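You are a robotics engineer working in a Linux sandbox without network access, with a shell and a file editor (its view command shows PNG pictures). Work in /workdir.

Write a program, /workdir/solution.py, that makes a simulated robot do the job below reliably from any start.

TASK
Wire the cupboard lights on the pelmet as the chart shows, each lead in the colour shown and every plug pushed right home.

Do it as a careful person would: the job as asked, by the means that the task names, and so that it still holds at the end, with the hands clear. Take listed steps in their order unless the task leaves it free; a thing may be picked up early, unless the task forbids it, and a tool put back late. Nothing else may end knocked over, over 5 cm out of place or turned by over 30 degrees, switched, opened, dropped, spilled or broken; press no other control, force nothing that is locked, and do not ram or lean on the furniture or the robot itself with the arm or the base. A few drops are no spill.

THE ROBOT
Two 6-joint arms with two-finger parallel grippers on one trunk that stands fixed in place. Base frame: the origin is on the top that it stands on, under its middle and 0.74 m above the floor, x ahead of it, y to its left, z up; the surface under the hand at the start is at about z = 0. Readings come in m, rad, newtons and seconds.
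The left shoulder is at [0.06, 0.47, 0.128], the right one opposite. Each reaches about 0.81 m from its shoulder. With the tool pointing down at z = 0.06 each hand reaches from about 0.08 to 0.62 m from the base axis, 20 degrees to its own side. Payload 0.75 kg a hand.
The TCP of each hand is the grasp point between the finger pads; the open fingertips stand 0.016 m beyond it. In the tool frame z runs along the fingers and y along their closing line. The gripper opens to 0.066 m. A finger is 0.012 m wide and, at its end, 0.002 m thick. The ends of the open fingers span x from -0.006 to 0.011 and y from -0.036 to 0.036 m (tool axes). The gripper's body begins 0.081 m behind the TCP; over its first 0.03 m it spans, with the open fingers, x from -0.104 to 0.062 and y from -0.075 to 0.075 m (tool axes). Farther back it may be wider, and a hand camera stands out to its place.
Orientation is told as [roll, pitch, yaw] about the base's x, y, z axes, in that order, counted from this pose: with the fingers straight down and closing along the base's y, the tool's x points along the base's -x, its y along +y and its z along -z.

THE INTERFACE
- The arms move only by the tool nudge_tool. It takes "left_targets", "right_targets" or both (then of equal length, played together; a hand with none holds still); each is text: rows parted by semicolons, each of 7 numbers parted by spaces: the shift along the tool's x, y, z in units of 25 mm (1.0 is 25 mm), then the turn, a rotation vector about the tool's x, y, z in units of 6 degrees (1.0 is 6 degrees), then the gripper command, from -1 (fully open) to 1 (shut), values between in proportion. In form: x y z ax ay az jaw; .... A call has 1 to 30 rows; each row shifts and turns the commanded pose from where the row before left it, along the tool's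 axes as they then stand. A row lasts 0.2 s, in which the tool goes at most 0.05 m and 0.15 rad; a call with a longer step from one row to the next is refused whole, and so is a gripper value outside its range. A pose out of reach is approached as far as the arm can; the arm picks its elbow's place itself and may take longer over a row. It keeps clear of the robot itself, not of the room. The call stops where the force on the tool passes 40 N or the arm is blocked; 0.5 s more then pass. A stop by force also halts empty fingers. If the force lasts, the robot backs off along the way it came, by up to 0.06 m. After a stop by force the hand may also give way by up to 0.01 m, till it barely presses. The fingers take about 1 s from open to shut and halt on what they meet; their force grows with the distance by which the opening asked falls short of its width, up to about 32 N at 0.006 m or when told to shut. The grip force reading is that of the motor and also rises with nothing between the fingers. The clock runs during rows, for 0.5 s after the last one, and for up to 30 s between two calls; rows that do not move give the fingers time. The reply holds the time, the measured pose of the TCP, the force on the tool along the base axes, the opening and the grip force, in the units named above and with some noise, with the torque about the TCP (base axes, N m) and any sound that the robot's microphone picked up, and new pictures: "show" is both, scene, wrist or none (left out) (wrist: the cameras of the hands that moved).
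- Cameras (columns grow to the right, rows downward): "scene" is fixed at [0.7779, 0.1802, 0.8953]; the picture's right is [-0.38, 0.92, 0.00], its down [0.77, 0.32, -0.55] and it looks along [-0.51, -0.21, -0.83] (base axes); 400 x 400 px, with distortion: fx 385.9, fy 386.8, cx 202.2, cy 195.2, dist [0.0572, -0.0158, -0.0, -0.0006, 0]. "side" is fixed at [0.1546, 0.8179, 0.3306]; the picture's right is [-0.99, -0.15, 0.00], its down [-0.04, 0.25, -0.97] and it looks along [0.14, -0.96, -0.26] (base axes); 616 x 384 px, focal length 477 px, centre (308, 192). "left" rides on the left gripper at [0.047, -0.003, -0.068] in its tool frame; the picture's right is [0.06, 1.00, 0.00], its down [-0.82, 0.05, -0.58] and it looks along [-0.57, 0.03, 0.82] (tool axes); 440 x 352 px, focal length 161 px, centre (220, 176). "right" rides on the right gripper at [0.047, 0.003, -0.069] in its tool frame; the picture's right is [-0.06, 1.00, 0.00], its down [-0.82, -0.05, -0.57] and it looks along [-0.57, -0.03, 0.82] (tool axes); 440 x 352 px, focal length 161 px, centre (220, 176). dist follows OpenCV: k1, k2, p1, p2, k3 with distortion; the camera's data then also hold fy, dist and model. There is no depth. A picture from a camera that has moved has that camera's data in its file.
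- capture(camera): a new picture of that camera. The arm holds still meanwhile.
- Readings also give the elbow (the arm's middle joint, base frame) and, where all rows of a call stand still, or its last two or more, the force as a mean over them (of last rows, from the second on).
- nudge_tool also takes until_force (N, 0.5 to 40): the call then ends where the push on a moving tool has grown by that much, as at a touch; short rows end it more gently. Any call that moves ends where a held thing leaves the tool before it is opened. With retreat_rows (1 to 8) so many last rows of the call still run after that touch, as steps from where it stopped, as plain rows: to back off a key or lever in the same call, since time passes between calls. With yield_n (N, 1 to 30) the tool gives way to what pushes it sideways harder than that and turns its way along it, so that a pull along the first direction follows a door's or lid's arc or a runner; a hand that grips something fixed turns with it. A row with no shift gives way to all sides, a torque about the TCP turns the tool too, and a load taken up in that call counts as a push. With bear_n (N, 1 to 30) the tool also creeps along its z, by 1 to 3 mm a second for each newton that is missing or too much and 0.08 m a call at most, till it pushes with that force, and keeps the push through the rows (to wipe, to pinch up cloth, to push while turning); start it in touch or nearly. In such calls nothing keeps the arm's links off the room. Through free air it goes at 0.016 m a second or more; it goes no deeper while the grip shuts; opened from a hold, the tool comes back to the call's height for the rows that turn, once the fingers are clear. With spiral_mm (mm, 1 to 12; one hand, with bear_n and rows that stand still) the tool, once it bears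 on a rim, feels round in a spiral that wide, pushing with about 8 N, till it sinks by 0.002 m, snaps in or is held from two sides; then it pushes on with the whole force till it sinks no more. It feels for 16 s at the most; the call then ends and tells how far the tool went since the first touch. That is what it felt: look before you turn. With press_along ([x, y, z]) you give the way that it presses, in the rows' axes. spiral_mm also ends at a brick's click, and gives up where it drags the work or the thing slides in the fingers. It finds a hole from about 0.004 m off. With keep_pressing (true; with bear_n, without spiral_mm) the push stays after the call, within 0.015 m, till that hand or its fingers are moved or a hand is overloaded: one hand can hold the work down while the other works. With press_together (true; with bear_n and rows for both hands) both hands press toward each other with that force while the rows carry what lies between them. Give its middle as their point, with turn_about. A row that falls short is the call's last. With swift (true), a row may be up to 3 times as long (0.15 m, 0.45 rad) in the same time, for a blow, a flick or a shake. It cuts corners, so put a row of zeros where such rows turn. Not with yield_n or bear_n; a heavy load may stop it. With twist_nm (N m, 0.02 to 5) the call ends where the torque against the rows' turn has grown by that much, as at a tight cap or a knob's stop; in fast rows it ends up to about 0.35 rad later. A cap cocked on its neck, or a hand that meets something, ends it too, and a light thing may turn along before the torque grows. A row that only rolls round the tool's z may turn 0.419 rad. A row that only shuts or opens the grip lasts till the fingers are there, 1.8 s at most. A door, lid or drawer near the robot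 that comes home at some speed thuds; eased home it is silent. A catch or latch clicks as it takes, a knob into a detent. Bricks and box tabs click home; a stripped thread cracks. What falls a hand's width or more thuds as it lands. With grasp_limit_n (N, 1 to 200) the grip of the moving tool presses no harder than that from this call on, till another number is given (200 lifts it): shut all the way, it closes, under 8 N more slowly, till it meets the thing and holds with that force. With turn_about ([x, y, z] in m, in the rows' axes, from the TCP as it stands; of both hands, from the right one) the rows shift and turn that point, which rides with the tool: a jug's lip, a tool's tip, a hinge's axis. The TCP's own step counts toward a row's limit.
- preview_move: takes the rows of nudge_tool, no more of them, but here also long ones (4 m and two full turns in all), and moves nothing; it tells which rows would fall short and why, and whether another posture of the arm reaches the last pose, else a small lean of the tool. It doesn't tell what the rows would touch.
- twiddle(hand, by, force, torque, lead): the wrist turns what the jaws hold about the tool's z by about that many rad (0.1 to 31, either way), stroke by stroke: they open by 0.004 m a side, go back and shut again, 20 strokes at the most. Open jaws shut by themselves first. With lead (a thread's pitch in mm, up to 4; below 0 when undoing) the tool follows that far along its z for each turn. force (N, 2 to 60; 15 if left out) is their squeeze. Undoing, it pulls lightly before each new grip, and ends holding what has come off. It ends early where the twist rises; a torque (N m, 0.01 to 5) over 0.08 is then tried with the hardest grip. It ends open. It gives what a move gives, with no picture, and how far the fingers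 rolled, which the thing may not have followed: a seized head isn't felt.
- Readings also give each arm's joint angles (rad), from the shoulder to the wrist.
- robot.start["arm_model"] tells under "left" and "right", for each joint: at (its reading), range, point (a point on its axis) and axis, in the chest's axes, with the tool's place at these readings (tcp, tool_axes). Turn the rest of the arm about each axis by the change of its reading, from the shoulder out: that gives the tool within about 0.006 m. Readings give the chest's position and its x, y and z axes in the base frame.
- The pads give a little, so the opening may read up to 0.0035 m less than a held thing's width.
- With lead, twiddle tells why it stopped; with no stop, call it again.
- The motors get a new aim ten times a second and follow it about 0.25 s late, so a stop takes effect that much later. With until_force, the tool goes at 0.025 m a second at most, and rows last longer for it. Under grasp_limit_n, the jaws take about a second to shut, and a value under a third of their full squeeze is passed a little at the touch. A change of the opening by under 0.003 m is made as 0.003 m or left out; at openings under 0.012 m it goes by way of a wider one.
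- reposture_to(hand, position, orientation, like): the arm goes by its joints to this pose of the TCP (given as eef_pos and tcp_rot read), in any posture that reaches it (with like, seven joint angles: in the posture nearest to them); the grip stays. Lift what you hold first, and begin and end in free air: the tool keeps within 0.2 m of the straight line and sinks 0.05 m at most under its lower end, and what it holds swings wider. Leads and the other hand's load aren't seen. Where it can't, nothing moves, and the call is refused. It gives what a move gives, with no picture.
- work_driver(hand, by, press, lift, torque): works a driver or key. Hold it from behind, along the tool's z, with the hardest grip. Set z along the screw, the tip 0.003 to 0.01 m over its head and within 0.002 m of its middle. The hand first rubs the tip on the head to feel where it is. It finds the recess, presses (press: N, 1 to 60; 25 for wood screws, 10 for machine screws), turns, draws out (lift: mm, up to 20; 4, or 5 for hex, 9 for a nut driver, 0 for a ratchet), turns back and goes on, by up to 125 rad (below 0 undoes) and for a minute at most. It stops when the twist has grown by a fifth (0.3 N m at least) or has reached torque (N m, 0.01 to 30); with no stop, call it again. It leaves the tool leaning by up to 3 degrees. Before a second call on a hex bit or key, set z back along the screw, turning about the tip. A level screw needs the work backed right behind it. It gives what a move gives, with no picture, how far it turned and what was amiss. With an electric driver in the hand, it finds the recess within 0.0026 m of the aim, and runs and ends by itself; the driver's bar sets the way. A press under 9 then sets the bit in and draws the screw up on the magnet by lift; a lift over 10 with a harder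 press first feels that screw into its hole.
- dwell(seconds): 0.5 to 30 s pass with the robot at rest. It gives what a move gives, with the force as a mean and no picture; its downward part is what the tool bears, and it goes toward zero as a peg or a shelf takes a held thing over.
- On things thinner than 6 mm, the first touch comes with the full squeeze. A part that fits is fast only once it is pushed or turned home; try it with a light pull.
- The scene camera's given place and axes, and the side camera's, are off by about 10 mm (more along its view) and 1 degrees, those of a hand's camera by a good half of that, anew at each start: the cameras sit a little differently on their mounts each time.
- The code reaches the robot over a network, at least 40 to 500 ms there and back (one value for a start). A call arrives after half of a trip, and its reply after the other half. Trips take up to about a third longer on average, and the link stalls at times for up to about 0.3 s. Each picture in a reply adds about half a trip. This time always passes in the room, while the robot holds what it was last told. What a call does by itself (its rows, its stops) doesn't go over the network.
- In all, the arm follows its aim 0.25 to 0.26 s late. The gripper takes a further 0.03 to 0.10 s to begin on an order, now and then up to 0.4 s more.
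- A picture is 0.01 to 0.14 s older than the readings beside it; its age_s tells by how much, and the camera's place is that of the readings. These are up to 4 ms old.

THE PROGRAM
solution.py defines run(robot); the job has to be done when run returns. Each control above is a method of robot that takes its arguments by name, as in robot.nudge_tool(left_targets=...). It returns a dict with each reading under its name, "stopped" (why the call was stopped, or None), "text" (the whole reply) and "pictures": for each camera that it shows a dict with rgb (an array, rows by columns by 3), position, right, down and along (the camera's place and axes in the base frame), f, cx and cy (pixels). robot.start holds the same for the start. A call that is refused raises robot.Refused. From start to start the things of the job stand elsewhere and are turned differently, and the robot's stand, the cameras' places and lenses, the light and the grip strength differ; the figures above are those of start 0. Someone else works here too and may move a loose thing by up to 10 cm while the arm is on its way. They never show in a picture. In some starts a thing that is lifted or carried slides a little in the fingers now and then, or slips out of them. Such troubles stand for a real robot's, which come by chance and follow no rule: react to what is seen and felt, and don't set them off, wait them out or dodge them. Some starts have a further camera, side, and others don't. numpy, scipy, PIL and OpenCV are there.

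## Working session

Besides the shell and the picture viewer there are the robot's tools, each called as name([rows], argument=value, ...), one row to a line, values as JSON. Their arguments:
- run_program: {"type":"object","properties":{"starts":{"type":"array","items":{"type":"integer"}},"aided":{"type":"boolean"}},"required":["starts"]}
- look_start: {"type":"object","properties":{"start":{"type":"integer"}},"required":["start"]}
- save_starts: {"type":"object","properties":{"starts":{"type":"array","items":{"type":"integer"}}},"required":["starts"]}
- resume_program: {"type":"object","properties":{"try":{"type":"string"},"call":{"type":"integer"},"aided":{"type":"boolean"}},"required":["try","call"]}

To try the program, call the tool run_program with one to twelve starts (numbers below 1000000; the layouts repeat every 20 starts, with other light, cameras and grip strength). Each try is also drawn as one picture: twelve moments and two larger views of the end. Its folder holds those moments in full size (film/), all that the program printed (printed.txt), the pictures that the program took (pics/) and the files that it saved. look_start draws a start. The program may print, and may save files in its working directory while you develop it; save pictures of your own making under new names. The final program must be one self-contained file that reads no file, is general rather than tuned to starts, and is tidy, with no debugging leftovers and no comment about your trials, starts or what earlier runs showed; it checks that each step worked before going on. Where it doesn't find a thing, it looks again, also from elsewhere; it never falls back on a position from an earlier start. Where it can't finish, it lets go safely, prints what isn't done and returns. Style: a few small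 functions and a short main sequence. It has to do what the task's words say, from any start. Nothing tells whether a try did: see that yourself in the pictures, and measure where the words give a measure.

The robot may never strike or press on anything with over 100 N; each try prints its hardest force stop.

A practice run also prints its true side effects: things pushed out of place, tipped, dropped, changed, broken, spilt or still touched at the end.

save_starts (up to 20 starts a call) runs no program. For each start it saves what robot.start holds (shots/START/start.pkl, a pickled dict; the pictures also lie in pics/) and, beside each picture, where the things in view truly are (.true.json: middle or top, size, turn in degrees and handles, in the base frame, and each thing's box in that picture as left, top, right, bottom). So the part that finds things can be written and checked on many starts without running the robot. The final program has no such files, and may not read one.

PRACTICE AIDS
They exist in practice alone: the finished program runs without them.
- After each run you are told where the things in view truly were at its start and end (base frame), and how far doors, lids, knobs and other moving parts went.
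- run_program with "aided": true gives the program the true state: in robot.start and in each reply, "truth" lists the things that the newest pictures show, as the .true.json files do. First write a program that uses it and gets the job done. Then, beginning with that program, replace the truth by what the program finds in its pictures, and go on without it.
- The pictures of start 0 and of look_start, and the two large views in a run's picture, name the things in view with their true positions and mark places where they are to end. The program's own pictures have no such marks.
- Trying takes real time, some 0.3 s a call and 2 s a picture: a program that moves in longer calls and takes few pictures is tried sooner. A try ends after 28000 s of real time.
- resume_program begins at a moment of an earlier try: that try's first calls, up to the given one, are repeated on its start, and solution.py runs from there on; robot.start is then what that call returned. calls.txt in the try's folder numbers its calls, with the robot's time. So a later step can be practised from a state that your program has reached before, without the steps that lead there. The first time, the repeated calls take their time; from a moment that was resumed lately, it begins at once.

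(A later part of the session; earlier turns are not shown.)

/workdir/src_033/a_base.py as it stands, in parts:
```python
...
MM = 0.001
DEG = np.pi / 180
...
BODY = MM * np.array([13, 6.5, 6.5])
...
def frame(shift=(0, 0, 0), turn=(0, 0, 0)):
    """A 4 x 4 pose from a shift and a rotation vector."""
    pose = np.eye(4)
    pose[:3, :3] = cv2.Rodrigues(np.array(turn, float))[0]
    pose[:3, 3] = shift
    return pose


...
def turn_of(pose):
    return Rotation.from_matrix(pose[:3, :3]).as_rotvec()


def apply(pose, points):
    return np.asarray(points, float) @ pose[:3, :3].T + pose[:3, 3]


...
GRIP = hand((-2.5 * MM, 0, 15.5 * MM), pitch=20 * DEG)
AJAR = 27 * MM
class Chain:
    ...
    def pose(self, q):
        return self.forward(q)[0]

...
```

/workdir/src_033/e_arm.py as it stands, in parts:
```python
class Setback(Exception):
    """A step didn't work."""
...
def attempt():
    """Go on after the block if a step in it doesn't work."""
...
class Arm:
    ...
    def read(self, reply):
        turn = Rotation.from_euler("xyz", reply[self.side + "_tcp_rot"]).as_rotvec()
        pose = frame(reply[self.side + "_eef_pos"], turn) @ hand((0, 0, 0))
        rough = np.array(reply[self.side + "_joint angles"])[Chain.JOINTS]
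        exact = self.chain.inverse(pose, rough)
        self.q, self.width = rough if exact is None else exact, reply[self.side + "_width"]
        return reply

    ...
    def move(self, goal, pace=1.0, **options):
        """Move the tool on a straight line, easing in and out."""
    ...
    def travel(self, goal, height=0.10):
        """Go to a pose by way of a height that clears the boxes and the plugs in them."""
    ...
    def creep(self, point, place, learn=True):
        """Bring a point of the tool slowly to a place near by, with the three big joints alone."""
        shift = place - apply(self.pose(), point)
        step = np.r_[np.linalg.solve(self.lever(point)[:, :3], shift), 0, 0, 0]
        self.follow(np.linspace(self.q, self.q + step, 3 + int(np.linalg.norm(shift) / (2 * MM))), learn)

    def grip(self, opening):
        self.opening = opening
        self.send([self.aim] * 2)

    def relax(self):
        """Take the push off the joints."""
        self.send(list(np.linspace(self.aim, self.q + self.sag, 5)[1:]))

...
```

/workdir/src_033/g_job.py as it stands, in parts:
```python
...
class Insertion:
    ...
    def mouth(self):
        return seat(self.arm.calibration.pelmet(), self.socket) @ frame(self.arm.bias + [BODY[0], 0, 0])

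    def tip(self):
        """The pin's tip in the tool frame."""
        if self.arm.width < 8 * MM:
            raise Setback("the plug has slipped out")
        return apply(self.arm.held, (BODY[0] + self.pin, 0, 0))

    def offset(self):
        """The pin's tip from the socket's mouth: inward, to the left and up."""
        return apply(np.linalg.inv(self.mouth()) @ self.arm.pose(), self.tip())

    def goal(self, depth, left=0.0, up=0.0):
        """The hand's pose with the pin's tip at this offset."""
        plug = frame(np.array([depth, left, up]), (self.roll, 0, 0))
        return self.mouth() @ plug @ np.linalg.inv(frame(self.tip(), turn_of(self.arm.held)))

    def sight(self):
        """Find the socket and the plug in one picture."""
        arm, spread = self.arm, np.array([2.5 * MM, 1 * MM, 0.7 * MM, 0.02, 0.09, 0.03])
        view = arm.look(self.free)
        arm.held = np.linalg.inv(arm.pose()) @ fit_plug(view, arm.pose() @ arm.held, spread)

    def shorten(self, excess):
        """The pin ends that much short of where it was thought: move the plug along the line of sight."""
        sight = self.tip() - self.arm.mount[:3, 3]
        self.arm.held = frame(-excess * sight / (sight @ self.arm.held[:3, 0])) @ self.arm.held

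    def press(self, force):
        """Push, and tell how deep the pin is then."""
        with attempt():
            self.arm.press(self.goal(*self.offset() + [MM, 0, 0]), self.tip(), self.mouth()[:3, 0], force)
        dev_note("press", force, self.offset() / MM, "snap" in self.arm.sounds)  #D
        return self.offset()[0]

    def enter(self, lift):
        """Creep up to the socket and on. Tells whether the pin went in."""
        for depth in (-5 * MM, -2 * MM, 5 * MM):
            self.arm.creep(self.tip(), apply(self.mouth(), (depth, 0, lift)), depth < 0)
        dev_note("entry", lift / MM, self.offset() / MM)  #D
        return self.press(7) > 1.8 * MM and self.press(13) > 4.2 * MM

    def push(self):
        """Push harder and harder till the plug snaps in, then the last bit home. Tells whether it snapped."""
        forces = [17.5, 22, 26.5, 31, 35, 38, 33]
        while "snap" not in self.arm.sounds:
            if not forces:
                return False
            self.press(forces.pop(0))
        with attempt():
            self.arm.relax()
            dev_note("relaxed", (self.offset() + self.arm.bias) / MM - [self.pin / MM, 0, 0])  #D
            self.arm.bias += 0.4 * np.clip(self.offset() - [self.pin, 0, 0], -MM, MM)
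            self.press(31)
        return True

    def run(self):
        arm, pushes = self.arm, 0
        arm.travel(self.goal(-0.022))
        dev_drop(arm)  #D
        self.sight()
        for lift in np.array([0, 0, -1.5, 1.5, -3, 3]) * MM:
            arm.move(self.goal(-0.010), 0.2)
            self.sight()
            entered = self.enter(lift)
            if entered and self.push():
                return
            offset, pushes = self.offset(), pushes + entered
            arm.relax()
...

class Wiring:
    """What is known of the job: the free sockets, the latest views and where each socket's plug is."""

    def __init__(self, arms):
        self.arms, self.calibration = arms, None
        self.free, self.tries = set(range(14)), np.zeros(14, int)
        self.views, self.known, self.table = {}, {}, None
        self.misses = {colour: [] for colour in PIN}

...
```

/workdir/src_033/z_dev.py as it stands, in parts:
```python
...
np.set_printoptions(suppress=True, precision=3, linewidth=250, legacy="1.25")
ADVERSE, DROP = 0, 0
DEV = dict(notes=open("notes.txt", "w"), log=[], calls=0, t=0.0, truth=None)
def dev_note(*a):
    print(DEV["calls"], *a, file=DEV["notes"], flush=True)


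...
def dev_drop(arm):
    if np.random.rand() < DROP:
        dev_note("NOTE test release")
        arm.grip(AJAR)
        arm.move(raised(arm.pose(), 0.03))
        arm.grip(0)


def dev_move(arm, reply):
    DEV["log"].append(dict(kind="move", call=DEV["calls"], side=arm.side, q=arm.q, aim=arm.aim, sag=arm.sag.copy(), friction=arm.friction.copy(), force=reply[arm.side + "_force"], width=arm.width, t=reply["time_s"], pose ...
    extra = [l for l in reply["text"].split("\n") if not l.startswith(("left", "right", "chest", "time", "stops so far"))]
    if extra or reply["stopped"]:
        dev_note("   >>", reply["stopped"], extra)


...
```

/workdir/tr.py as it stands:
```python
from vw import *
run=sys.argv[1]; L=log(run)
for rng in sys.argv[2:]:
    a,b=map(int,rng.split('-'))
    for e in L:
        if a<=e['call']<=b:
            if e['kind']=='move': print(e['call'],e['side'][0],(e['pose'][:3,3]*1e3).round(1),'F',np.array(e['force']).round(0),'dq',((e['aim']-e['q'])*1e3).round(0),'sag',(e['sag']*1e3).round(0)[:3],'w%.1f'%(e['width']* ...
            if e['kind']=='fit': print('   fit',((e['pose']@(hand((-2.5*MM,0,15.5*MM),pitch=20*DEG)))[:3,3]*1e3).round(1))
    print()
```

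```bash
cd /workdir && for r in 025_start86 027_start102 029_start159; do echo == $r; n=$(grep -n "press 35 .*False" runs/$r/notes.txt | head -1 | cut -d: -f1); sed -n "$((n-18)),$((n+42))p" runs/$r/notes.txt | grep -v ">> stopped\|NOTE slack\|err \|^[0-9]* \(red\|white\|blue\) " | cut -c1-110; done
```

```text
== 025_start86
== 027_start102
526 hover 0.891498863697052 0.028464194
531 width 0.0118
531 risk 1.2628456495047058
535 fit hand 0.95 [ 0.3 -0.1 -0.1] [ 0.  -0.2  0.4] at [0.423 0.192 0.033] 
537 fit hand 0.93 [ 0.1  0.  -0.3] [0.  0.6 0. ] at [0.434 0.192 0.033] 
540 entry 0.0 [ 3.327  0.318 -0.624]
541 press 7 [ 5.542  0.023 -0.635] False
542 press 13 [ 7.701  0.013 -0.53 ] False
543 press 17.5 [ 8.588 -0.508 -0.621] False
544 press 22 [ 9.098 -0.716 -0.591] False
545 press 26.5 [10.128 -0.661 -0.367] False
546 press 31 [11.808 -0.79  -0.233] False
547 SETBACK stopped in row 4 (left hand): the force on the tool passed its limit at 40 N (the readings are fro
547 press 35 [12.32   0.293 -0.364] False
548 SETBACK stopped in row 5 (left hand): the force on the tool passed its limit at 40 N (the readings are fro
548 press 38 [12.626  0.108 -0.299] False
549 SETBACK stopped in row 5 (left hand): the force on the tool passed its limit at 40 N (the readings are fro
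549 press 33 [12.539  0.233 -0.199] False
553 fit hand 0.96 [ 0.1  0.1 -0.2] [-0.   0.9 -0. ] at [0.433 0.192 0.033] 
556 entry 0.0 [ 3.713  0.728 -0.447]
557 press 7 [ 6.771  0.308 -0.112] False
558 press 13 [ 8.714  0.083 -0.146] False
559 press 17.5 [ 9.596 -0.153 -0.065] False
560 press 22 [10.227 -0.384 -0.232] False
561 press 26.5 [11.667 -0.632 -0.161] False
562 press 31 [12.064 -1.003 -0.298] False
563 SETBACK stopped in row 4 (left hand): the force on the tool passed its limit at 40 N (the readings are fro
563 press 35 [12.364  0.43  -0.168] False
564 SETBACK stopped in row 5 (left hand): the force on the tool passed its limit at 40 N (the readings are fro
564 press 38 [12.679  0.213 -0.055] False
565 SETBACK stopped in row 6 (left hand): the force on the tool passed its limit at 40 N (the readings are fro
565 press 33 [12.663  0.398 -0.107] False
567 SETBACK the plug doesn't go in
585 plan 0.03
585 
STEP blue [0.379 0.185 0.105 0.905] 3 left -0.0
588 fit table 1.25 [-3.  -1.4 -0. ] [ 0.1 -0.3 -2. ] at [0.375 0.183 0.006] 
588 hover 1.0009493827819824 0.08092732
592 width 0.0118
592 risk 0.04359800972679759
596 fit hand 1.06 [ 1.8 -0.3 -0.1] [ 0.2  0.2 -0.6] at [0.425 0.192 0.035] 
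598 fit hand 1.05 [ 0.4 -0.  -0.2] [ 0.1 -0.2 -0.1] at [0.436 0.192 0.034] 
601 entry 0.0 [ 3.154 -0.332  0.011]
== 029_start159
440 width 0.0119
440 risk 3.8660076816073027e-13
444 fit hand 1.04 [ 1.1 -0.1 -0.1] [ 0.7 -1.4 -0.4] at [ 0.32  -0.261  0.033] 
446 fit hand 1.01 [ 0.1 -0.1 -0.1] [ 0.6 -0.7  0. ] at [ 0.33  -0.26   0.032] 
449 entry 0.0 [ 2.978 -0.36  -0.543]
450 press 7 [5.864 0.181 0.249] False
451 press 13 [8.236 0.065 0.015] False
452 press 17.5 [ 8.881  0.267 -0.156] False
453 press 22 [9.783 0.303 0.042] False
454 press 26.5 [ 9.825  0.415 -0.223] False
455 SETBACK stopped in row 5 (right hand): the force on the tool passed its limit at 40 N (the readings are fr
455 press 31 [ 9.831 -0.18  -0.022] False
456 SETBACK stopped in row 5 (right hand): the force on the tool passed its limit at 40 N (the readings are fr
456 press 35 [ 9.931 -0.181 -0.022] False
457 SETBACK stopped in row 5 (right hand): the force on the tool passed its limit at 40 N (the readings are fr
457 press 38 [10.228 -0.257 -0.125] False
458 SETBACK stopped in row 5 (right hand): the force on the tool passed its limit at 40 N (the readings are fr
458 press 33 [10.228 -0.057 -0.025] False
462 fit hand 1.02 [-0.   0.  -0.2] [0.6 1.5 0.7] at [ 0.332 -0.263  0.033] 
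465 entry 0.0 [ 3.149 -0.081 -0.514]
466 press 7 [ 3.798  0.462 -0.502] False
467 press 13 [8.328 0.666 0.34 ] False
468 press 17.5 [10.161  0.93   0.102] False
469 press 22 [10.839  0.835 -0.101] False
470 press 26.5 [10.918  0.884 -0.168] False
471 SETBACK stopped in row 5 (right hand): the force on the tool passed its limit at 40 N (the readings are fr
471 press 31 [11.2    0.224 -0.131] False
472 SETBACK stopped in row 5 (right hand): the force on the tool passed its limit at 40 N (the readings are fr
472 press 35 [11.318  0.145 -0.266] False
473 SETBACK stopped in row 5 (right hand): the force on the tool passed its limit at 40 N (the readings are fr
473 press 38 [11.802  0.056 -0.332] False
474 SETBACK stopped in row 6 (right hand): the force on the tool passed its limit at 40 N (the readings are fr
474 press 33 [15.799  0.017 -0.539] True
475 relaxed [ 2.86  -0.616 -1.48 ]
476 press 31 [15.437  0.609 -0.688] True
489 plan 0.05
489 
STEP blue [ 0.247 -0.212 -0.209  0.808] 11 right 0.0
492 fit table 1.20 [ 0.3 -1.9 -0. ] [ 0.1  0.  -1.8] at [ 0.248 -0.212  0.006] 
492 hover 0.7758036851882935 0.03664208
496 width 0.0119sed: invalid option -- '1'
Usage: sed [OPTION]... {script-only-if-no-other-script} [input-file]...

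  -n, --quiet, --silent
                 suppress automatic printing of pattern space
      --debug
                 annotate program execution
  -e script, --expression=script
                 add the script to the commands to be executed
  -f script-file, --file=script-file
                 add the contents of script-file to the commands to be executed
  --follow-symlinks
                 follow symlinks when processing in place
  -i[SUFFIX], --in-place[=SUFFIX]
                 edit files in place (makes backup if SUFFIX supplied)
  -l N, --line-length=N
                 specify the desired line-wrap length for the 'l' command
  --posix
                 disable all GNU extensions.
  -E, -r, --regexp-extended
                 use extended regular expressions in the script
                 (for portability use POSIX -E).
  -s, --separate
                 consider files as separate rather than as a single,
                 continuous long stream.
      --sandbox
                 operate in sandbox mode (disable e/r/w commands).
  -u, --unbuffered
                 load minimal amounts of data from the input files and flush
                 the output buffers more often
  -z, --null-data
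                 separate lines by NUL characters
      --help     display this help and exit
      --version  output version information and exit

If no -e, --expression, -f, or --file option is given, then the first
non-option argument is taken as the sed script to interpret.  All
remaining arguments are names of input files; if no input files are
specified, then the standard input is read.

GNU sed home page: <https://www.gnu.org/software/sed/>.
General help using GNU software: <https://www.gnu.org/gethelp/>.
```

```bash
cd /workdir && python - <<'E'
p='src/g_job.py'; t=open(p).read()
a=t.index("    def press(self, force):"); b=t.index("class Wiring:")
new='''    def press(self, force):
        """Push, till the robot's own limit at the most, and tell how deep the pin is then."""
        with contextlib.suppress(Setback):
            self.arm.press(self.goal(*self.offset() + [MM, 0, 0]), self.tip(), self.mouth()[:3, 0], force)
        dev_note("press", force, self.offset() / MM, "snap" in self.arm.sounds)  #D
        return self.offset()[0]

    def inside(self, least=4.2 * MM):
        depth, left, up = self.offset()
        return depth > least and np.hypot(left, up) < 4 * MM

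    def enter(self, lift):
        """Creep up to the socket and on. Tells whether the pin went in."""
        for depth in (-5 * MM, -2 * MM, 5 * MM):
            self.arm.creep(self.tip(), apply(self.mouth(), (depth, 0, lift)), depth < 0)
        dev_note("entry", lift / MM, self.offset() / MM)  #D
        return self.press(7) > 1.8 * MM and self.press(13) > 4.2 * MM

    def push(self):
        """Push harder and harder while the pin is in the socket. Tells whether the plug has snapped in."""
        if dev_jam(self): return False  #D
        for force in (17.5, 22, 26.5, 31, 35, 38):
            if "snap" not in self.arm.sounds and self.inside():
                self.press(force)
        return "snap" in self.arm.sounds

    def regrip(self):
        """Let a jammed plug right itself in the socket, and take it anew a little farther back."""
        arm = self.arm
        plug = self.mouth() @ frame(self.offset() - [self.pin + BODY[0], 0, 0], (self.roll, 0, 0))
        arm.relax()
        arm.grip(AJAR)
        arm.creep((0, 0, 0), apply(plug, GRIP[:3, 3] - [1.5 * MM, 0, 0]), False)
        arm.grip(0)
        arm.held = np.linalg.inv(arm.pose()) @ plug
        dev_note("NOTE regrip", arm.width, (np.linalg.inv(arm.held)[:3, 3] - GRIP[:3, 3]) / MM, turn_of(arm.held @ GRIP) / DEG)  #D

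    def drive(self):
        """Push in a plug whose pin has entered. Tells whether it snapped in."""
        if not self.push() and self.inside():
            self.regrip()
            self.push()
        return "snap" in self.arm.sounds

    def withdraw(self):
        """Draw the pin out of the socket. Tells whether it came."""
        aside = self.offset()[1:]
        self.arm.relax()
        with attempt():
            self.arm.move(self.goal(-0.016, *aside), 0.2)
        return not self.inside(self.pin - 2.5 * MM)

    def finish(self):
        """Push a plug that is fast the last bit home, and learn where the socket truly is."""
        with attempt():
            self.arm.relax()
            dev_note("relaxed", (self.offset() + self.arm.bias) / MM - [self.pin / MM, 0, 0])  #D
            self.arm.bias += 0.4 * np.clip(self.offset() - [self.pin, 0, 0], -MM, MM)
            self.press(31)

    def run(self):
        arm, drives = self.arm, 0
        arm.travel(self.goal(-0.022))
        dev_drop(arm)  #D
        self.sight()
        for lift in np.array([0, 0, -1.5, 1.5, -3, 3]) * MM:
            arm.move(self.goal(-0.010), 0.2)
            self.sight()
            entered = self.enter(lift)
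            depth, drives = self.offset()[0], drives + entered
            if entered and self.drive() or not self.withdraw():
                return self.finish()
            if drives == 2:
                break
            if not entered:
                self.shorten(np.clip(depth - 0.5 * MM, -2 * MM, 2 * MM))
        raise Setback("the plug doesn't go in")


'''
open(p,'w').write(t[:a]+new+t[b:])
p='src/z_dev.py'; t=open(p).read()
t=t.replace("ADVERSE, DROP = 0, 0","ADVERSE, DROP, JAM = 0, 0, 0")
t=t.replace("def dev_move(","""def dev_jam(insertion):
    first, insertion.jammed = not hasattr(insertion, "jammed"), True
    if first and "snap" not in insertion.arm.sounds and np.random.rand() < JAM:
        dev_note("NOTE test jam")
        return True


def dev_move(""")
open(p,'w').write(t)
E
python build.py JAM=0.5
```

```text
1224 lines
```

```bash
cd /workdir && python - <<'E'
p='src/g_job.py'; t=open(p).read()
a=t.index("    def press(self, force):"); b=t.index("    def inside(")
t=t[:a]+'''    def press(self, force):
        """Push (or pull, below 0), to the robot's own limit at the most, and tell how deep the pin is then."""
        way = np.sign(force)
        with contextlib.suppress(Setback):
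            pose = self.goal(*self.offset() + [way * MM, 0, 0])
            self.arm.press(pose, self.tip(), way * self.mouth()[:3, 0], abs(force))
        dev_deaf(self)  #D
        dev_note("press", force, self.offset() / MM, "snap" in self.arm.sounds)  #D
        return self.offset()[0]

'''+t[b:]
a=t.index("    def withdraw(self):"); b=t.index("    def finish(")
t=t[:a]+'''    def withdraw(self):
        """Draw the pin out of the socket. Tells whether it came, as it does unless the plug is fast."""
        aside = self.offset()[1:]
        self.deaf = False  #D
        for force in (-10, -20, -30):
            if self.inside():
                self.press(force)
        dev_note("NOTE withdraw", self.offset() / MM)  #D
        if self.inside(self.pin - 2.5 * MM):
            return False
        self.arm.relax()
        self.arm.move(self.goal(-0.016, *aside), 0.2)
        return True

'''+t[b:]
open(p,'w').write(t)
p='src/z_dev.py'; t=open(p).read()
t=t.replace("ADVERSE, DROP, JAM = 0, 0, 0","ADVERSE, DROP, JAM, DEAF = 0, 0, 0, 0")
t=t.replace("def dev_move(","""def dev_deaf(insertion):
    if not hasattr(insertion, "deaf"):
        insertion.deaf = np.random.rand() < DEAF
        if insertion.deaf:
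            dev_note("NOTE test deaf")
    if insertion.deaf:
        insertion.arm.sounds.discard("snap")


def dev_move(""")
open(p,'w').write(t)
E
python build.py JAM=0.5 DEAF=0.25
```

```text
1244 lines
```

run_program(starts=[359,353,340,342])

```text
start 359: the program ran to its end; ended at 2071 s after 1057 calls; force stops 33, the hardest at 50 N; side effects: none; picture: runs/037_start359/film.png
truly, at the start (base frame, m): red lead middle [0.114, 0.221, 0.004]; red plug middle [0.214, 0.287, 0.007], turned -70.0 degrees; red plug middle [0.232, 0.234, 0.007], turned -70.0 degrees; blue lead middle [0.194, 0.21, 0.003]; blue plug middle [0.304, 0.261, 0.007], turned -78.0 degrees; blue plug middle [0.316, 0.207, 0.007], turned -78.0 degrees; red lead middle [0.167, 0.122, 0.003]; red plug middle [0.287, 0.155, 0.007], turned -83.0 degrees; red plug middle [0.278, 0.099, 0.007], turned -84.0 degrees; white lead middle [0.158, 0.047, 0.003]; white plug middle [0.273, 0.036, 0.007], turned -111.0 degrees; white plug middle [0.266, -0.017, 0.007], turned -111.0 degrees; white lead middle [0.117, -0.126, 0.003]; white plug middle [0.23, -0.081, 0.007], turned -81.0 degrees; white plug middle [0.238, -0.136, 0.007], turned -81.0 degrees; blue lead middle [0.099, -0.241, 0.004]
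truly, at the end (base frame, m): red lead middle [0.239, 0.28, 0.016]; red plug middle [0.352, 0.314, 0.034], turned -90.0 degrees; red plug middle [0.352, 0.248, 0.034], turned -90.0 degrees; blue lead middle [0.238, 0.121, 0.016]; blue plug middle [0.354, 0.146, 0.034], turned -90.0 degrees; blue plug middle [0.354, 0.083, 0.034], turned -90.0 degrees; red lead middle [0.249, 0.103, 0.014]; red plug middle [0.352, 0.212, 0.033], turned -90.0 degrees; red plug middle [0.351, -0.004, 0.034], turned -91.0 degrees; white lead middle [0.238, 0.005, 0.016]; white plug middle [0.354, 0.047, 0.034], turned -90.0 degrees; white plug middle [0.354, -0.04, 0.034], turned -90.0 degrees; white lead middle [0.238, -0.116, 0.016]; white plug middle [0.354, -0.076, 0.034], turned -90.0 degrees; white plug middle [0.354, -0.163, 0.034], turned -90.0 degrees; blue lead middle [0.237, -0.231, 0.015]
calls 1057 robot s 2071 real s 3981

start 353: the program ran to its end; ended at 1442 s after 767 calls; force stops 21, the hardest at 50 N; side effects: none; picture: runs/037_start353/film.png
truly, at the start (base frame, m): red lead middle [0.26, 0.395, 0.003]; red plug middle [0.373, 0.355, 0.007], turned -123.0 degrees; red plug middle [0.343, 0.309, 0.007], turned -122.0 degrees; blue lead middle [0.299, 0.265, 0.003]; blue plug middle [0.417, 0.296, 0.007], turned -86.0 degrees; blue plug middle [0.417, 0.239, 0.007], turned -89.0 degrees; red lead middle [0.305, 0.137, 0.003]; red plug middle [0.418, 0.173, 0.007], turned -86.0 degrees; red plug middle [0.422, 0.118, 0.007], turned -86.0 degrees; white lead middle [0.281, 0.019, 0.003]; white plug middle [0.402, 0.016, 0.007], turned -105.0 degrees; white plug middle [0.388, -0.038, 0.007], turned -105.0 degrees; white lead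 middle [0.222, -0.075, 0.003]; white plug middle [0.343, -0.082, 0.007], turned -107.0 degrees; white plug middle [0.326, -0.136, 0.007], turned -107.0 degrees; blue lead middle [0.21, -0.223, 0.003]
truly, at the end (base frame, m): red lead middle [0.338, 0.275, 0.016]; red plug middle [0.452, 0.314, 0.034], turned -90.0 degrees; red plug middle [0.452, 0.248, 0.034], turned -90.0 degrees; blue lead middle [0.338, 0.108, 0.017]; blue plug middle [0.454, 0.146, 0.034], turned -90.0 degrees; blue plug middle [0.454, 0.083, 0.034], turned -90.0 degrees; red lead middle [0.348, 0.102, 0.016]; red plug middle [0.452, 0.212, 0.034], turned -90.0 degrees; red plug middle [0.452, -0.004, 0.034], turned -90.0 degrees; white lead middle [0.338, 0.007, 0.015]; white plug middle [0.454, 0.047, 0.034], turned -90.0 degrees; white plug middle [0.454, -0.04, 0.034], turned -90.0 degrees; white lead middle [0.338, -0.117, 0.016]; white plug middle [0.454, -0.076, 0.034], turned -90.0 degrees; white plug middle [0.454, -0.163, 0.034], turned -90.0 degrees; blue lead middle [0.337, -0.227, 0.015]
calls 767 robot s 1442 real s 2707

start 340: the program ran to its end; ended at 1811 s after 952 calls; force stops 30, the hardest at 48 N; side effects: none; picture: runs/037_start340/film.png
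truly, at the start (base frame, m): red lead middle [0.195, 0.293, 0.003]; red plug middle [0.311, 0.334, 0.007], turned -80.0 degrees; red plug middle [0.309, 0.275, 0.007], turned -82.0 degrees; blue lead middle [0.262, 0.228, 0.003]; blue plug middle [0.384, 0.231, 0.007], turned -101.0 degrees; blue plug middle [0.371, 0.177, 0.007], turned -101.0 degrees; red lead middle [0.264, 0.062, 0.003]; red plug middle [0.365, 0.125, 0.007], turned -71.0 degrees; red plug middle [0.383, 0.072, 0.007], turned -71.0 degrees; white lead middle [0.234, -0.048, 0.003]; white plug middle [0.349, -0.009, 0.007], turned -85.0 degrees; white plug middle [0.354, -0.065, 0.007], turned -85.0 degrees; white lead middle [0.277, -0.177, 0.004]; white plug middle [0.394, -0.156, 0.007], turned -92.0 degrees; white plug middle [0.394, -0.211, 0.007], turned -98.0 degrees; blue lead middle [0.243, -0.233, 0.003]
truly, at the end (base frame, m): red lead middle [0.338, 0.239, 0.016]; red plug middle [0.452, 0.264, 0.034], turned -90.0 degrees; red plug middle [0.452, 0.198, 0.035], turned -90.0 degrees; blue lead middle [0.337, 0.069, 0.016]; blue plug middle [0.454, 0.096, 0.034], turned -90.0 degrees; blue plug middle [0.454, 0.033, 0.034], turned -90.0 degrees; red lead middle [0.347, 0.05, 0.016]; red plug middle [0.451, 0.161, 0.034], turned -86.0 degrees; red plug middle [0.451, -0.054, 0.034], turned -90.0 degrees; white lead middle [0.338, -0.051, 0.015]; white plug middle [0.454, -0.003, 0.034], turned -90.0 degrees; white plug middle [0.454, -0.09, 0.034], turned -90.0 degrees; white lead middle [0.338, -0.161, 0.015]; white plug middle [0.454, -0.126, 0.034], turned -90.0 degrees; white plug middle [0.454, -0.213, 0.034], turned -90.0 degrees; blue lead middle [0.338, -0.275, 0.015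]
calls 952 robot s 1811 real s 3442

start 342: the program ran to its end; ended at 1783 s after 938 calls; force stops 25, the hardest at 42 N; side effects: none; picture: runs/037_start342/film.png
truly, at the start (base frame, m): red lead middle [0.277, 0.446, 0.003]; red plug middle [0.397, 0.444, 0.007], turned -105.0 degrees; red plug middle [0.382, 0.389, 0.007], turned -105.0 degrees; blue lead middle [0.178, 0.233, 0.003]; blue plug middle [0.299, 0.225, 0.007], turned -108.0 degrees; blue plug middle [0.282, 0.171, 0.007], turned -108.0 degrees; red lead middle [0.284, 0.197, 0.004]; red plug middle [0.401, 0.2, 0.007], turned -100.0 degrees; red plug middle [0.391, 0.145, 0.007], turned -100.0 degrees; white lead middle [0.259, 0.011, 0.003]; white plug middle [0.365, 0.07, 0.007], turned -74.0 degrees; white plug middle [0.38, 0.016, 0.007], turned -74.0 degrees; white lead middle [0.299, -0.101, 0.003]; white plug middle [0.411, -0.056, 0.007], turned -85.0 degrees; white plug middle [0.417, -0.112, 0.007], turned -85.0 degrees; blue lead middle [0.203, -0.129, 0.003]
truly, at the end (base frame, m): red lead middle [0.338, 0.326, 0.016]; red plug middle [0.452, 0.364, 0.034], turned -90.0 degrees; red plug middle [0.452, 0.298, 0.034], turned -90.0 degrees; blue lead middle [0.342, 0.155, 0.019]; blue plug middle [0.454, 0.196, 0.034], turned -90.0 degrees; blue plug middle [0.454, 0.133, 0.034], turned -90.0 degrees; red lead middle [0.348, 0.154, 0.021]; red plug middle [0.452, 0.262, 0.034], turned -90.0 degrees; red plug middle [0.452, 0.046, 0.034], turned -90.0 degrees; white lead middle [0.338, 0.046, 0.016]; white plug middle [0.454, 0.097, 0.034], turned -89.0 degrees; white plug middle [0.454, 0.01, 0.034], turned -90.0 degrees; white lead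 middle [0.34, -0.076, 0.015]; white plug middle [0.454, -0.026, 0.034], turned -90.0 degrees; white plug middle [0.454, -0.113, 0.034], turned -90.0 degrees; blue lead middle [0.339, -0.168, 0.015]
calls 938 robot s 1783 real s 3270
```

```bash
cd /workdir; for r in 359 353 340 342; do echo == $r; grep -h "STEP\|NOTE test\|NOTE regrip\|NOTE withdraw\|SETBACK\|INSPECT\|NOTE tow\|heard: [^s]" runs/037_start$r/notes.txt | grep -v ">> stopped" | cut -c1-105 | awk '/^STEP/{printf "\n%s", $0; next}{printf "\n    %s", $0}' | grep -v "^$" | awk '/^STEP/{h=$0; next}{if(h){print h; h=""} print}' | head -60; done
```

```text
== 359
STEP white [ 0.273  0.036 -0.314  1.   ] 5 left -0.0
    68 NOTE test jam
    72 NOTE regrip 0.0118 [-2.181  0.042 -0.591] [-0.359  0.593  0.272]
STEP white [ 0.268 -0.02  -0.209  1.027] 7 right 0.0
    110 NOTE test jam
    114 NOTE regrip 0.0118 [-1.06  -0.472 -0.936] [ 0.112  3.36  -0.184]
STEP red [0.304 0.109 0.209 0.935] 6 left -0.0
    149 NOTE test deaf
    150 NOTE test jam
    154 NOTE regrip 0.0119 [-1.59   0.203 -0.55 ] [0.509 0.732 0.868]
    162    >> None ['heard: pop']
    162 NOTE withdraw [-49.857 -19.123  -8.909]
    215 INSPECT [3, 5, 6, 5, 7, 0, 0, 0, 7, 6, 5, 5, 5, 2] free [0, 1, 2, 3, 4, 8, 9, 10, 11, 12, 13]
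STEP red [0.289 0.159 0.524 0.867] 2 left -0.0
    287 NOTE test deaf
    298 NOTE regrip 0.0118 [-1.298  1.2   -1.893] [0.148 1.322 0.649]
    306    >> None ['heard: pop']
    306 NOTE withdraw [-25.611 -26.342  -4.723]
    359 INSPECT [3, 5, 0, 5, 0, 0, 0, 0, 6, 8, 5, 5, 5, 2] free [0, 1, 3, 8, 9, 10, 11, 12, 13]
STEP blue [0.301 0.263 0.209 0.891] 3 left -0.0
    395 NOTE test deaf
    406 NOTE regrip 0.0118 [-1.19   0.839 -0.008] [-0.092  0.71  -0.286]
    414    >> None ['heard: pop']
    414 NOTE withdraw [-45.816 -32.456  -8.182]
    467 INSPECT [3, 5, 0, 0, 0, 0, 0, 0, 7, 7, 5, 6, 5, 2] free [0, 1, 8, 9, 10, 11, 12, 13]
STEP white [ 0.239 -0.136  0.105  1.02 ] 10 right 0.0
    504 NOTE test jam
    508 NOTE regrip 0.0119 [-0.88   0.077  0.72 ] [ 0.516  2.6   -0.01 ]
STEP red [0.281 0.22  0.733 0.833] 1 left -0.0
    612 NOTE tow [170. 189.] [130. 178.] [15.43]
STEP red [ 0.176  0.149 -1.152  0.751] 1 left -0.0
    653 NOTE test jam
    657 NOTE regrip 0.0118 [-1.072  0.176  0.038] [0.32  0.903 1.093]
STEP blue [ 0.175 -0.269  0.419  0.703] 12 right 0.0
    693 NOTE test jam
    697 NOTE regrip 0.0118 [-2.816 -0.684 -0.501] [-0.383 -0.916  0.606]
STEP white [ 0.205 -0.294 -0.524  0.617] 9 right 0.0
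    768 NOTE tow [ 147. -265.] [ 136. -230.] [21.049]
STEP white [ 0.174 -0.369 -0.314  1.137] 13 right 0.0
    791 SETBACK the hand would meet the robot's body
    794 SETBACK the cable can't be reached
STEP white [ 0.175 -0.369 -0.314  1.131] 13 right 0.0
    808 SETBACK the hand would meet the robot's body
    811 SETBACK the cable can't be reached
STEP white [ 0.155 -0.227  0.105  0.813] 9 right 0.0
    844 NOTE withdraw [ 4.073  2.648 -1.556]
    859 NOTE withdraw [ 4.897 10.214  1.583]
    861 SETBACK the plug doesn't go in
STEP white [ 0.244 -0.226 -0.105  1.014] 9 right 0.0
    898 NOTE test deaf
    909 NOTE regrip 0.0119 [-2.056 -0.32  -0.348] [0.128 0.431 0.604]
    917    >> None ['heard: pop']
    917 NOTE withdraw [-43.627  30.592  -6.622]
    970 INSPECT [0, 0, 0, 0, 0, 0, 0, 0, 0, 0, 0, 0, 0, 2] free [13]
STEP white [ 0.182 -0.355 -1.361  1.153] 13 right 0.0
    1009 NOTE test jam
    1013 NOTE regrip 0.0119 [-2.685  0.648 -0.689] [0.064 5.265 0.415]
    1057 INSPECT [0, 0, 0, 0, 0, 0, 0, 0, 0, 0, 0, 0, 0, 0] free []
== 353
STEP white [ 0.389 -0.045 -0.314  0.945] 7 right 0.0
    103 NOTE test deaf
    114 NOTE regrip 0.0117 [-2.343 -0.817 -1.845] [-0.084 -0.161  0.91 ]
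    122    >> None ['head pan, tilt: [0.058, 1.117]', 'heard: pop']
    122 NOTE withdraw [-38.409  31.854  -7.581]
    131 NOTE withdraw [2.52  1.707 0.088]
    185 INSPECT [3, 5, 6, 6, 7, 0, 10, 0, 7, 6, 6, 6, 4, 2] free [0, 1, 2, 3, 4, 6, 8, 9, 10, 11, 12, 13]
STEP blue [0.414 0.236 0.    0.875] 4 left -0.0
    261 NOTE test jam
    265 NOTE regrip 0.0117 [-2.206  0.688 -1.966] [-0.395  1.548  1.003]
STEP blue [0.413 0.291 0.628 0.908] 3 left -0.0
    338 NOTE test deaf
    339 NOTE test jam
    343 NOTE regrip 0.0117 [-1.127  0.627 -0.075] [-0.382  2.341  1.201]
    351    >> None ['head pan, tilt: [0.058, 1.117]', 'heard: pop']
    351 NOTE withdraw [-37.189 -39.86   -6.079]
    404 INSPECT [3, 5, 0, 0, 0, 0, 0, 0, 7, 7, 5, 6, 4, 2] free [0, 1, 8, 9, 10, 11, 12, 13]
STEP red [ 0.343  0.307 -0.524  0.746] 1 left -0.0
    443 NOTE test jam
    447 NOTE regrip 0.0117 [-2.041  0.625 -2.199] [0.188 0.661 0.854]
STEP red [0.379 0.354 0.314 0.883] 0 left -0.0
    482 NOTE test jam
    486 NOTE regrip 0.0117 [-1.43   0.841  0.066] [-0.323  0.334  0.826]
STEP blue [ 0.325 -0.24   0.105  0.734] 12 right 0.0
    520 NOTE withdraw [ 1.656  2.084 -1.872]
STEP white [ 0.274 -0.284 -0.105  0.986] 9 right 0.0
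    676 NOTE test jam
    680 NOTE regrip 0.012 [-3.402  0.295 -1.216] [0.853 0.23  0.108]
STEP white [ 0.268 -0.347 -1.257  1.016] 13 right 0.0
    719 NOTE test jam
    723 NOTE regrip 0.012 [0.648 0.779 0.745] [ 1.359  3.749 -0.789]
    767 INSPECT [0, 0, 0, 0, 0, 0, 0, 0, 0, 0, 0, 0, 0, 0] free []
== 340
STEP white [ 0.388 -0.214 -0.105  0.913] 10 right 0.0
    102 NOTE test deaf
    103 NOTE test jam
    107 NOTE regrip 0.012 [-1.541  0.55   0.096] [ 0.354 -2.889  1.009]
    115    >> None ['heard: pop']
    115 NOTE withdraw [-24.41   35.617  -4.242]
    169 INSPECT [4, 6, 5, 8, 10, 10, 8, 9, 0, 5, 0, 4, 2, 2] free [0, 1, 2, 3, 4, 5, 6, 7, 9, 11, 12, 13]
STEP white [ 0.415 -0.361 -0.314  1.042] 9 right 0.0
    281 NOTE test deaf
    292 NOTE regrip 0.0118 [-0.736  0.338  0.572] [ 0.564 -0.488  0.887]
    300    >> None ['heard: pop']
    300 NOTE withdraw [-29.461  35.572  -6.473]
    354 INSPECT [4, 6, 5, 9, 10, 10, 8, 9, 0, 0, 0, 0, 0, 2] free [0, 1, 2, 3, 4, 5, 6, 7, 13]
STEP white [ 0.35  -0.065  0.105  1.102] 7 right 0.0
    429 NOTE test jam
    433 NOTE regrip 0.0118 [-5.113  0.902 -5.582] [-0.124  1.451  1.679]
STEP white [ 0.343 -0.007  0.314  1.102] 5 right 5.0
    471 NOTE test jam
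    475 NOTE regrip 0.012 [-2.312  1.097 -4.963] [-0.619  0.828  2.18 ]
STEP red [0.381 0.071 0.314 0.884] 6 right 0.0
    514 NOTE test deaf
    525 NOTE regrip 0.012 [-5.106 -0.269 -7.093] [-0.345  0.263  2.161]
    533    >> None ['heard: pop']
    533 NOTE withdraw [-44.042  30.545  -8.111]
    587 INSPECT [4, 6, 5, 8, 10, 0, 0, 0, 0, 0, 0, 0, 0, 0] free [0, 1, 2, 3, 4]
STEP blue [ 0.366  0.179 -0.105  0.894] 4 left -0.0
    623 NOTE test deaf
    624 NOTE test jam
    628 NOTE regrip 0.0118 [-2.295 -0.608 -4.007] [0.014 1.2   0.068]
    636    >> None ['heard: pop']
    636 NOTE withdraw [-42.083 -33.234  -9.336]
    645 NOTE withdraw [ 1.978 -2.591  2.069]
    697 INSPECT [4, 6, 5, 7, 0, 0, 0, 0, 0, 0, 0, 0, 0, 0] free [0, 1, 2, 3]
STEP red [0.365 0.125 0.733 0.838] 2 left -0.0
    734 NOTE test jam
    738 NOTE regrip 0.012 [-2.217 -0.198 -3.678] [-0.277  0.751  0.315]
STEP blue [0.391 0.238 0.314 0.893] 3 left -0.0
    773 NOTE test jam
    777 NOTE regrip 0.012 [-3.053  0.145 -2.715] [-0.137  0.33   0.178]
STEP red [0.369 0.14  0.524 0.804] 1 left -0.0
    811 NOTE tow [250. 121.] [249. 150.] [15.]
STEP red [ 0.258  0.134 -1.047  0.856] 1 left -0.0
    885 NOTE test deaf
    886 NOTE test jam
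    890 NOTE regrip 0.012 [-3.618  0.258 -3.627] [ 0.36  -0.911 -0.323]
    898    >> None ['heard: pop']
    898 NOTE withdraw [-28.313 -34.437  -4.059]
    952 INSPECT [0, 0, 0, 0, 0, 0, 0, 0, 0, 0, 0, 0, 0, 0] free []
== 342
STEP red [ 0.406  0.201 -0.105  0.667] 2 left -0.0
    67 NOTE test deaf
    78 NOTE regrip 0.0117 [-2.401  0.024 -1.323] [-0.486  0.415  0.11 ]
    87    >> None ['heard: pop']
    87 NOTE withdraw [-34.917 -43.505 -11.314]
    142 INSPECT [2, 4, 0, 6, 5, 9, 9, 10, 10, 8, 5, 6, 6, 3] free [0, 1, 3, 4, 5, 6, 7, 8, 9, 10, 11, 12, 13]
STEP red [ 0.394  0.389 -0.209  0.841] 1 left -0.0
    180 NOTE test jam
    184 NOTE regrip 0.0119 [-0.629  0.581 -0.272] [-0.167 -0.404  0.301]
STEP white [0.388 0.009 0.209 0.965] 7 left -5.0
    256 NOTE test deaf
    257 NOTE test jam
    261 NOTE regrip 0.0119 [-2.525 -0.387  0.681] [-0.697  2.338 -0.127]
    269    >> None ['heard: pop']
    269 NOTE withdraw [-38.807 -28.924 -11.366]
    321 INSPECT [0, 0, 0, 6, 5, 8, 10, 0, 10, 8, 5, 6, 6, 3] free [3, 4, 5, 6, 8, 9, 10, 11, 12, 13]
STEP blue [ 0.318 -0.182 -0.209  0.573] 12 right 0.0
    429 NOTE test jam
    433 NOTE regrip 0.0119 [-1.209  1.312  0.619] [0.526 1.734 1.583]
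STEP blue [ 0.33  -0.125 -0.209  0.756] 11 right 0.0
    471 NOTE test jam
    475 NOTE regrip 0.0119 [-3.223  0.842 -1.343] [-0.304  2.18   1.559]
STEP white [ 0.42  -0.059  0.105  1.16 ] 8 right 0.0
    511 NOTE test jam
    515 NOTE regrip 0.0119 [-1.77  -0.469 -0.873] [0.442 0.229 0.306]
STEP white [ 0.427 -0.116  0.105  1.094] 10 right 0.0
    551 NOTE test jam
    555 NOTE regrip 0.0117 [-4.507 -0.675 -5.007] [0.464 0.38  2.471]
STEP white [ 0.306 -0.33  -1.361  1.136] 13 right 0.0
    628 NOTE test deaf
    639 NOTE regrip 0.0119 [-2.182  0.568 -0.971] [ 0.228  2.189 -0.407]
    648    >> None ['heard: pop']
    648 NOTE withdraw [-24.85   35.7   -12.398]
    703 INSPECT [0, 0, 0, 6, 5, 0, 0, 0, 0, 0, 0, 0, 0, 0] free [3, 4]
STEP blue [ 0.285  0.172 -0.209  0.831] 4 left -0.0
    740 NOTE test deaf
    751 NOTE regrip 0.0117 [-1.898  0.737 -2.169] [-0.145  0.286 -0.121]
    759    >> None ['heard: pop']
    759 NOTE withdraw [-33.185 -36.865  -5.932]
    813 INSPECT [0, 0, 0, 6, 0, 0, 0, 0, 0, 0, 0, 0, 0, 0] free [3]
STEP blue [0.334 0.228 0.838 0.72 ] 3 left -0.0
    847 NOTE tow [278. 167.] [250. 190.] [15.]
STEP blue [0.251 0.209 0.628 0.807] 3 left -0.0
    889 NOTE test jam
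    893 NOTE regrip 0.0119 [-2.555  0.932 -1.787] [-0.559  1.679  0.024]
    938 INSPECT [0, 0, 0, 0, 0, 0, 0, 0, 0, 0, 0, 0, 0, 0] free []
```

```bash
cd /workdir && grep -n -A22 "STEP red \[0.365 0.125" runs/037_start340/notes.txt | cut -c1-130; cat fin.py; python fin.py 037_start340 037_start342 037_start353 037_start359
```

```text
373:STEP red [0.365 0.125 0.733 0.838] 2 left -0.0
374-719 fit table 1.05 [-3.2 -0.9 -0. ] [ 0.1 -0.4 -1.7] at [0.363 0.122 0.006] 
375-719 hover 0.9319985508918762 0.044382483
376-721    err [ 1.184 -0.748  0.529]
377-722    err [-0.034  0.733 -0.034]
378-723 width 0.012
379-723 risk 0.005047595063807418
380-727 fit hand 0.91 [1.1 0.4 0.1] [ 0.1  1.1 -0.4] at [0.417 0.162 0.035] 
381-729 fit hand 0.90 [-0.  -0.1 -0. ] [ 0.1  0.2 -0.2] at [0.428 0.16  0.033] 
382-732 entry 0.0 [ 3.997 -0.443  0.343]
383-733 press 7 [ 5.022 -0.474  0.199] False
384-734 press 13 [ 6.991 -0.313  0.166] False
385-734 NOTE test jam
386-738 NOTE regrip 0.012 [-2.217 -0.198 -3.678] [-0.277  0.751  0.315]
387-739    >> None ['heard: snap']
388-739 press 17.5 [10.107  0.191  0.224] True
389-740 relaxed [ 0.556 -0.237 -0.016]
390-741 NOTE slack 0.06901172782066632
391-741    >> stopped in row 5 (left hand): the force on the tool passed its limit at 40 N (the readings are from after the stop);
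392-741 press 31 [10.28  -0.474 -0.039] True
393-754 red 309,334:0.90/0.97 312,229:0.87/0.79 335,512:0.85/0.60 319,519:0.44/0.00 411,523:0.43/0.75 302,215:0.41/0.11 349,524:0.
394-754 blue 391,238:0.89/0.89 414,511:0.62/0.60 438,525:0.54/0.53 310,213:0.45/0.95 398,518:0.39/0.32 322,525:0.38/0.76 349,540:0
395-754 plan 0.00
from plan_t import *
ims=[]
for run in sys.argv[1:]:
    L=log(run); E=[e for e in L if e['kind']=='view' and e['side']=='right' and e['hand'][2,3]>0.18][-4:]
    v=mkview(E[3] if 0 else E[0]); P=pel(E[0]['mean'])
    ys=np.arange(0.0,-0.42,-0.00105); xs=np.arange(0.03,-0.22,-0.00105)
    pts=apply(P,np.stack(np.broadcast_arrays(xs[:,None],ys[None],0.025),-1))
    a,b=[np.nan_to_num(mkview(e).colours(pts)) for e in (E[0],E[3])]
    w=(pts[...,1]>-0.24)[...,None]; im=np.where(w,a,b).clip(0,255).astype(np.uint8).copy()
    cv2.putText(im,run,(3,230),0,0.5,(255,255,0),1); ims.append(im)
save(grid(ims,3),'a')
```

View /workdir/v/a.png

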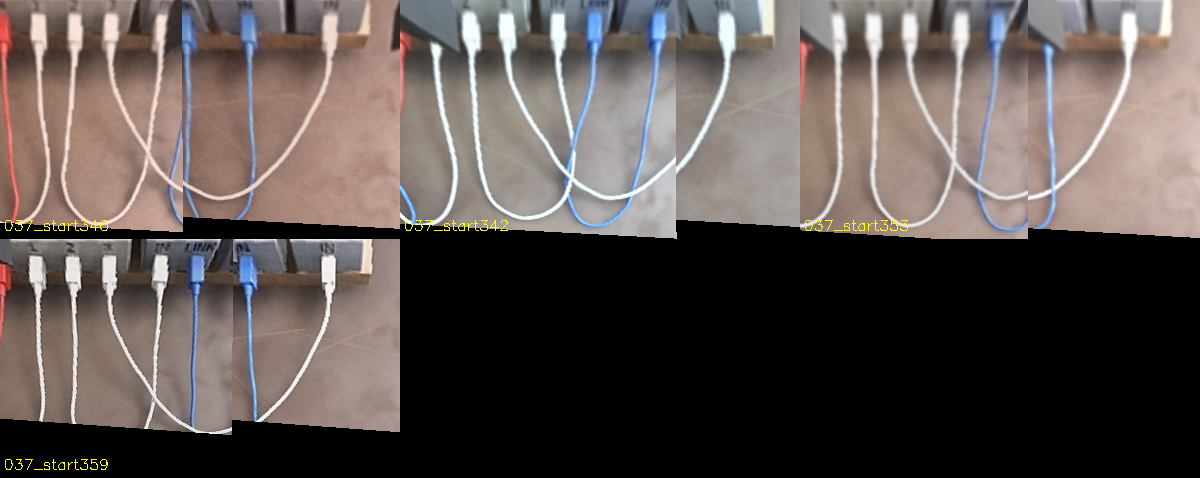

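```bash
cd /workdir && python tr.py 037_start340 416-436 520-526
```

```text
416 r [344.5 -68.   21.5] F [-0. -1. -1.] dq [  4. -21.  -1.  -4.  -5.   5.] sag [  1. -13.  -7.] w26.7
417 r [345.4 -63.5  23.3] F [ 0. -1.  2.] dq [ 3. -8. -9.  1.  1.  2.] sag [  2. -13.  -7.] w26.7
418 r [345.2 -63.2  23.2] F [0. 1. 3.] dq [ 3. -8. -9.  0.  2. -0.] sag [  2. -14.  -5.] w11.8
419 r [341.5 -64.5  92.7] F [ 1.  3. -4.] dq [  1. -29. -19.  -7.   6.   4.] sag [  2. -14.  -5.] w11.8
420 r [409.1 -92.  102.8] F [-5. -8. -1.] dq [ -3.  -3. -16.  -1.   0.  -3.] sag [  2. -17.  -8.] w11.8
421 r [410.4 -90.2  50.3] F [0. 1. 3.] dq [-2. -7.  0. -3. -4.  1.] sag [  0. -14.  -9.] w11.8
422 r [410.3 -90.3  50. ] F [0. 1. 3.] dq [-2. -7. -1. -2. -3.  1.] sag [  0. -15.  -8.] w11.8
   fit [409.4 -91.2  48.6]
423 r [423.6 -88.6  51.6] F [-1. -2.  2.] dq [  1. -10.  -4.  -4.  -5.  -0.] sag [  0. -15.  -8.] w11.8
424 r [423.6 -88.5  51.6] F [-2. -3.  1.] dq [  0. -10.  -3.  -4.  -6.  -0.] sag [  1. -16.  -5.] w11.8
   fit [423.  -89.7  50.2]
425 r [427.  -88.2  52.3] F [-6. -7. -0.] dq [-0. -8. -6. -5. -4. 10.] sag [  1. -16.  -5.] w11.8
426 r [429.3 -89.8  51.5] F [-2. -3.  1.] dq [-1. -7. -6. -4. -6.  5.] sag [  1. -16.  -2.] w11.8
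427 r [431.9 -89.6  49.6] F [-10.  -9.   3.] dq [ -7.  -2. -18.  -4.  -5.   0.] sag [  1. -16.  -1.] w11.8
428 r [436.2 -90.7  50.3] F [-4.  4.  2.] dq [-47. -12.  -3. -18.  -1.   8.] sag [  1. -16.  -1.] w11.8
429 r [438.7 -91.2  50.8] F [-15.   4.   3.] dq [-93.  -9. -12. -34.  -3.  13.] sag [  1. -16.  -1.] w11.8
430 r [438.9 -90.1  50.1] F [4. 7. 4.] dq [ -0. -20.   3.  -1.  -1.  -2.] sag [  1. -16.  -1.] w11.8
431 r [438.  -91.4  48.6] F [2. 4. 0.] dq [ -1. -18.  -5.   2.   2.  -5.] sag [  1. -16.  -1.] w26.7
432 r [434.3 -94.4  43.6] F [ 5.  7. -1.] dq [  2. -30.  -3.   2.   0.  -5.] sag [  1. -16.  -1.] w26.7
433 r [432.9 -91.2  43.7] F [ 9. 10. -0.] dq [ -3. -29.  -5.   3.   9.  -1.] sag [  1. -16.  -1.] w11.8
434 r [434.1 -91.9  44.2] F [-21.  -2.   2.] dq [-105.   -7.  -27.  -26.   -4.   -2.] sag [  1. -16.  -1.] w11.8
435 r [437.9 -91.7  44.3] F [-18.   1.   0.] dq [-100.  -15.  -23.  -33.  -13.   -9.] sag [  1. -16.  -1.] w11.8
436 r [438.2 -90.9  43.8] F [3. 4. 0.] dq [  0. -19.   3.  -3.  -2.  -0.] sag [  1. -16.  -1.] w11.8

520 r [443.6 -53.6  46.6] F [3. 3. 3.] dq [  0. -16.  -9.   1.   1.  -0.] sag [  0. -16.  -9.] w12.0
521 r [443.8 -53.5  46.8] F [2. 3. 3.] dq [  0. -16.  -9.   1.   1.  -0.] sag [  0. -16.  -9.] w12.0
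522 r [443.9 -53.7  46.9] F [3. 5. 0.] dq [ -0. -15. -11.   3.   3.  -2.] sag [  0. -16.  -9.] w12.0
523 r [443.9 -53.8  46.8] F [3. 5. 1.] dq [  0. -15. -12.   3.   4.  -2.] sag [  0. -16.  -9.] w27.0
524 r [441.  -57.2  41.6] F [ 6.  8. -3.] dq [  2. -36.  -9.   4.   3.  -5.] sag [  0. -16.  -9.] w27.0
525 r [439.1 -54.6  42.8] F [10. 13.  0.] dq [ -2. -32. -12.  -1.   9.  -0.] sag [  0. -16.  -9.] w12.0
526 r [439.1 -54.9  43.4] F [-22.  -6.   3.] dq [-99.  -5. -36. -32.  -7.  -6.] sag [  0. -16.  -9.] w11.8
```

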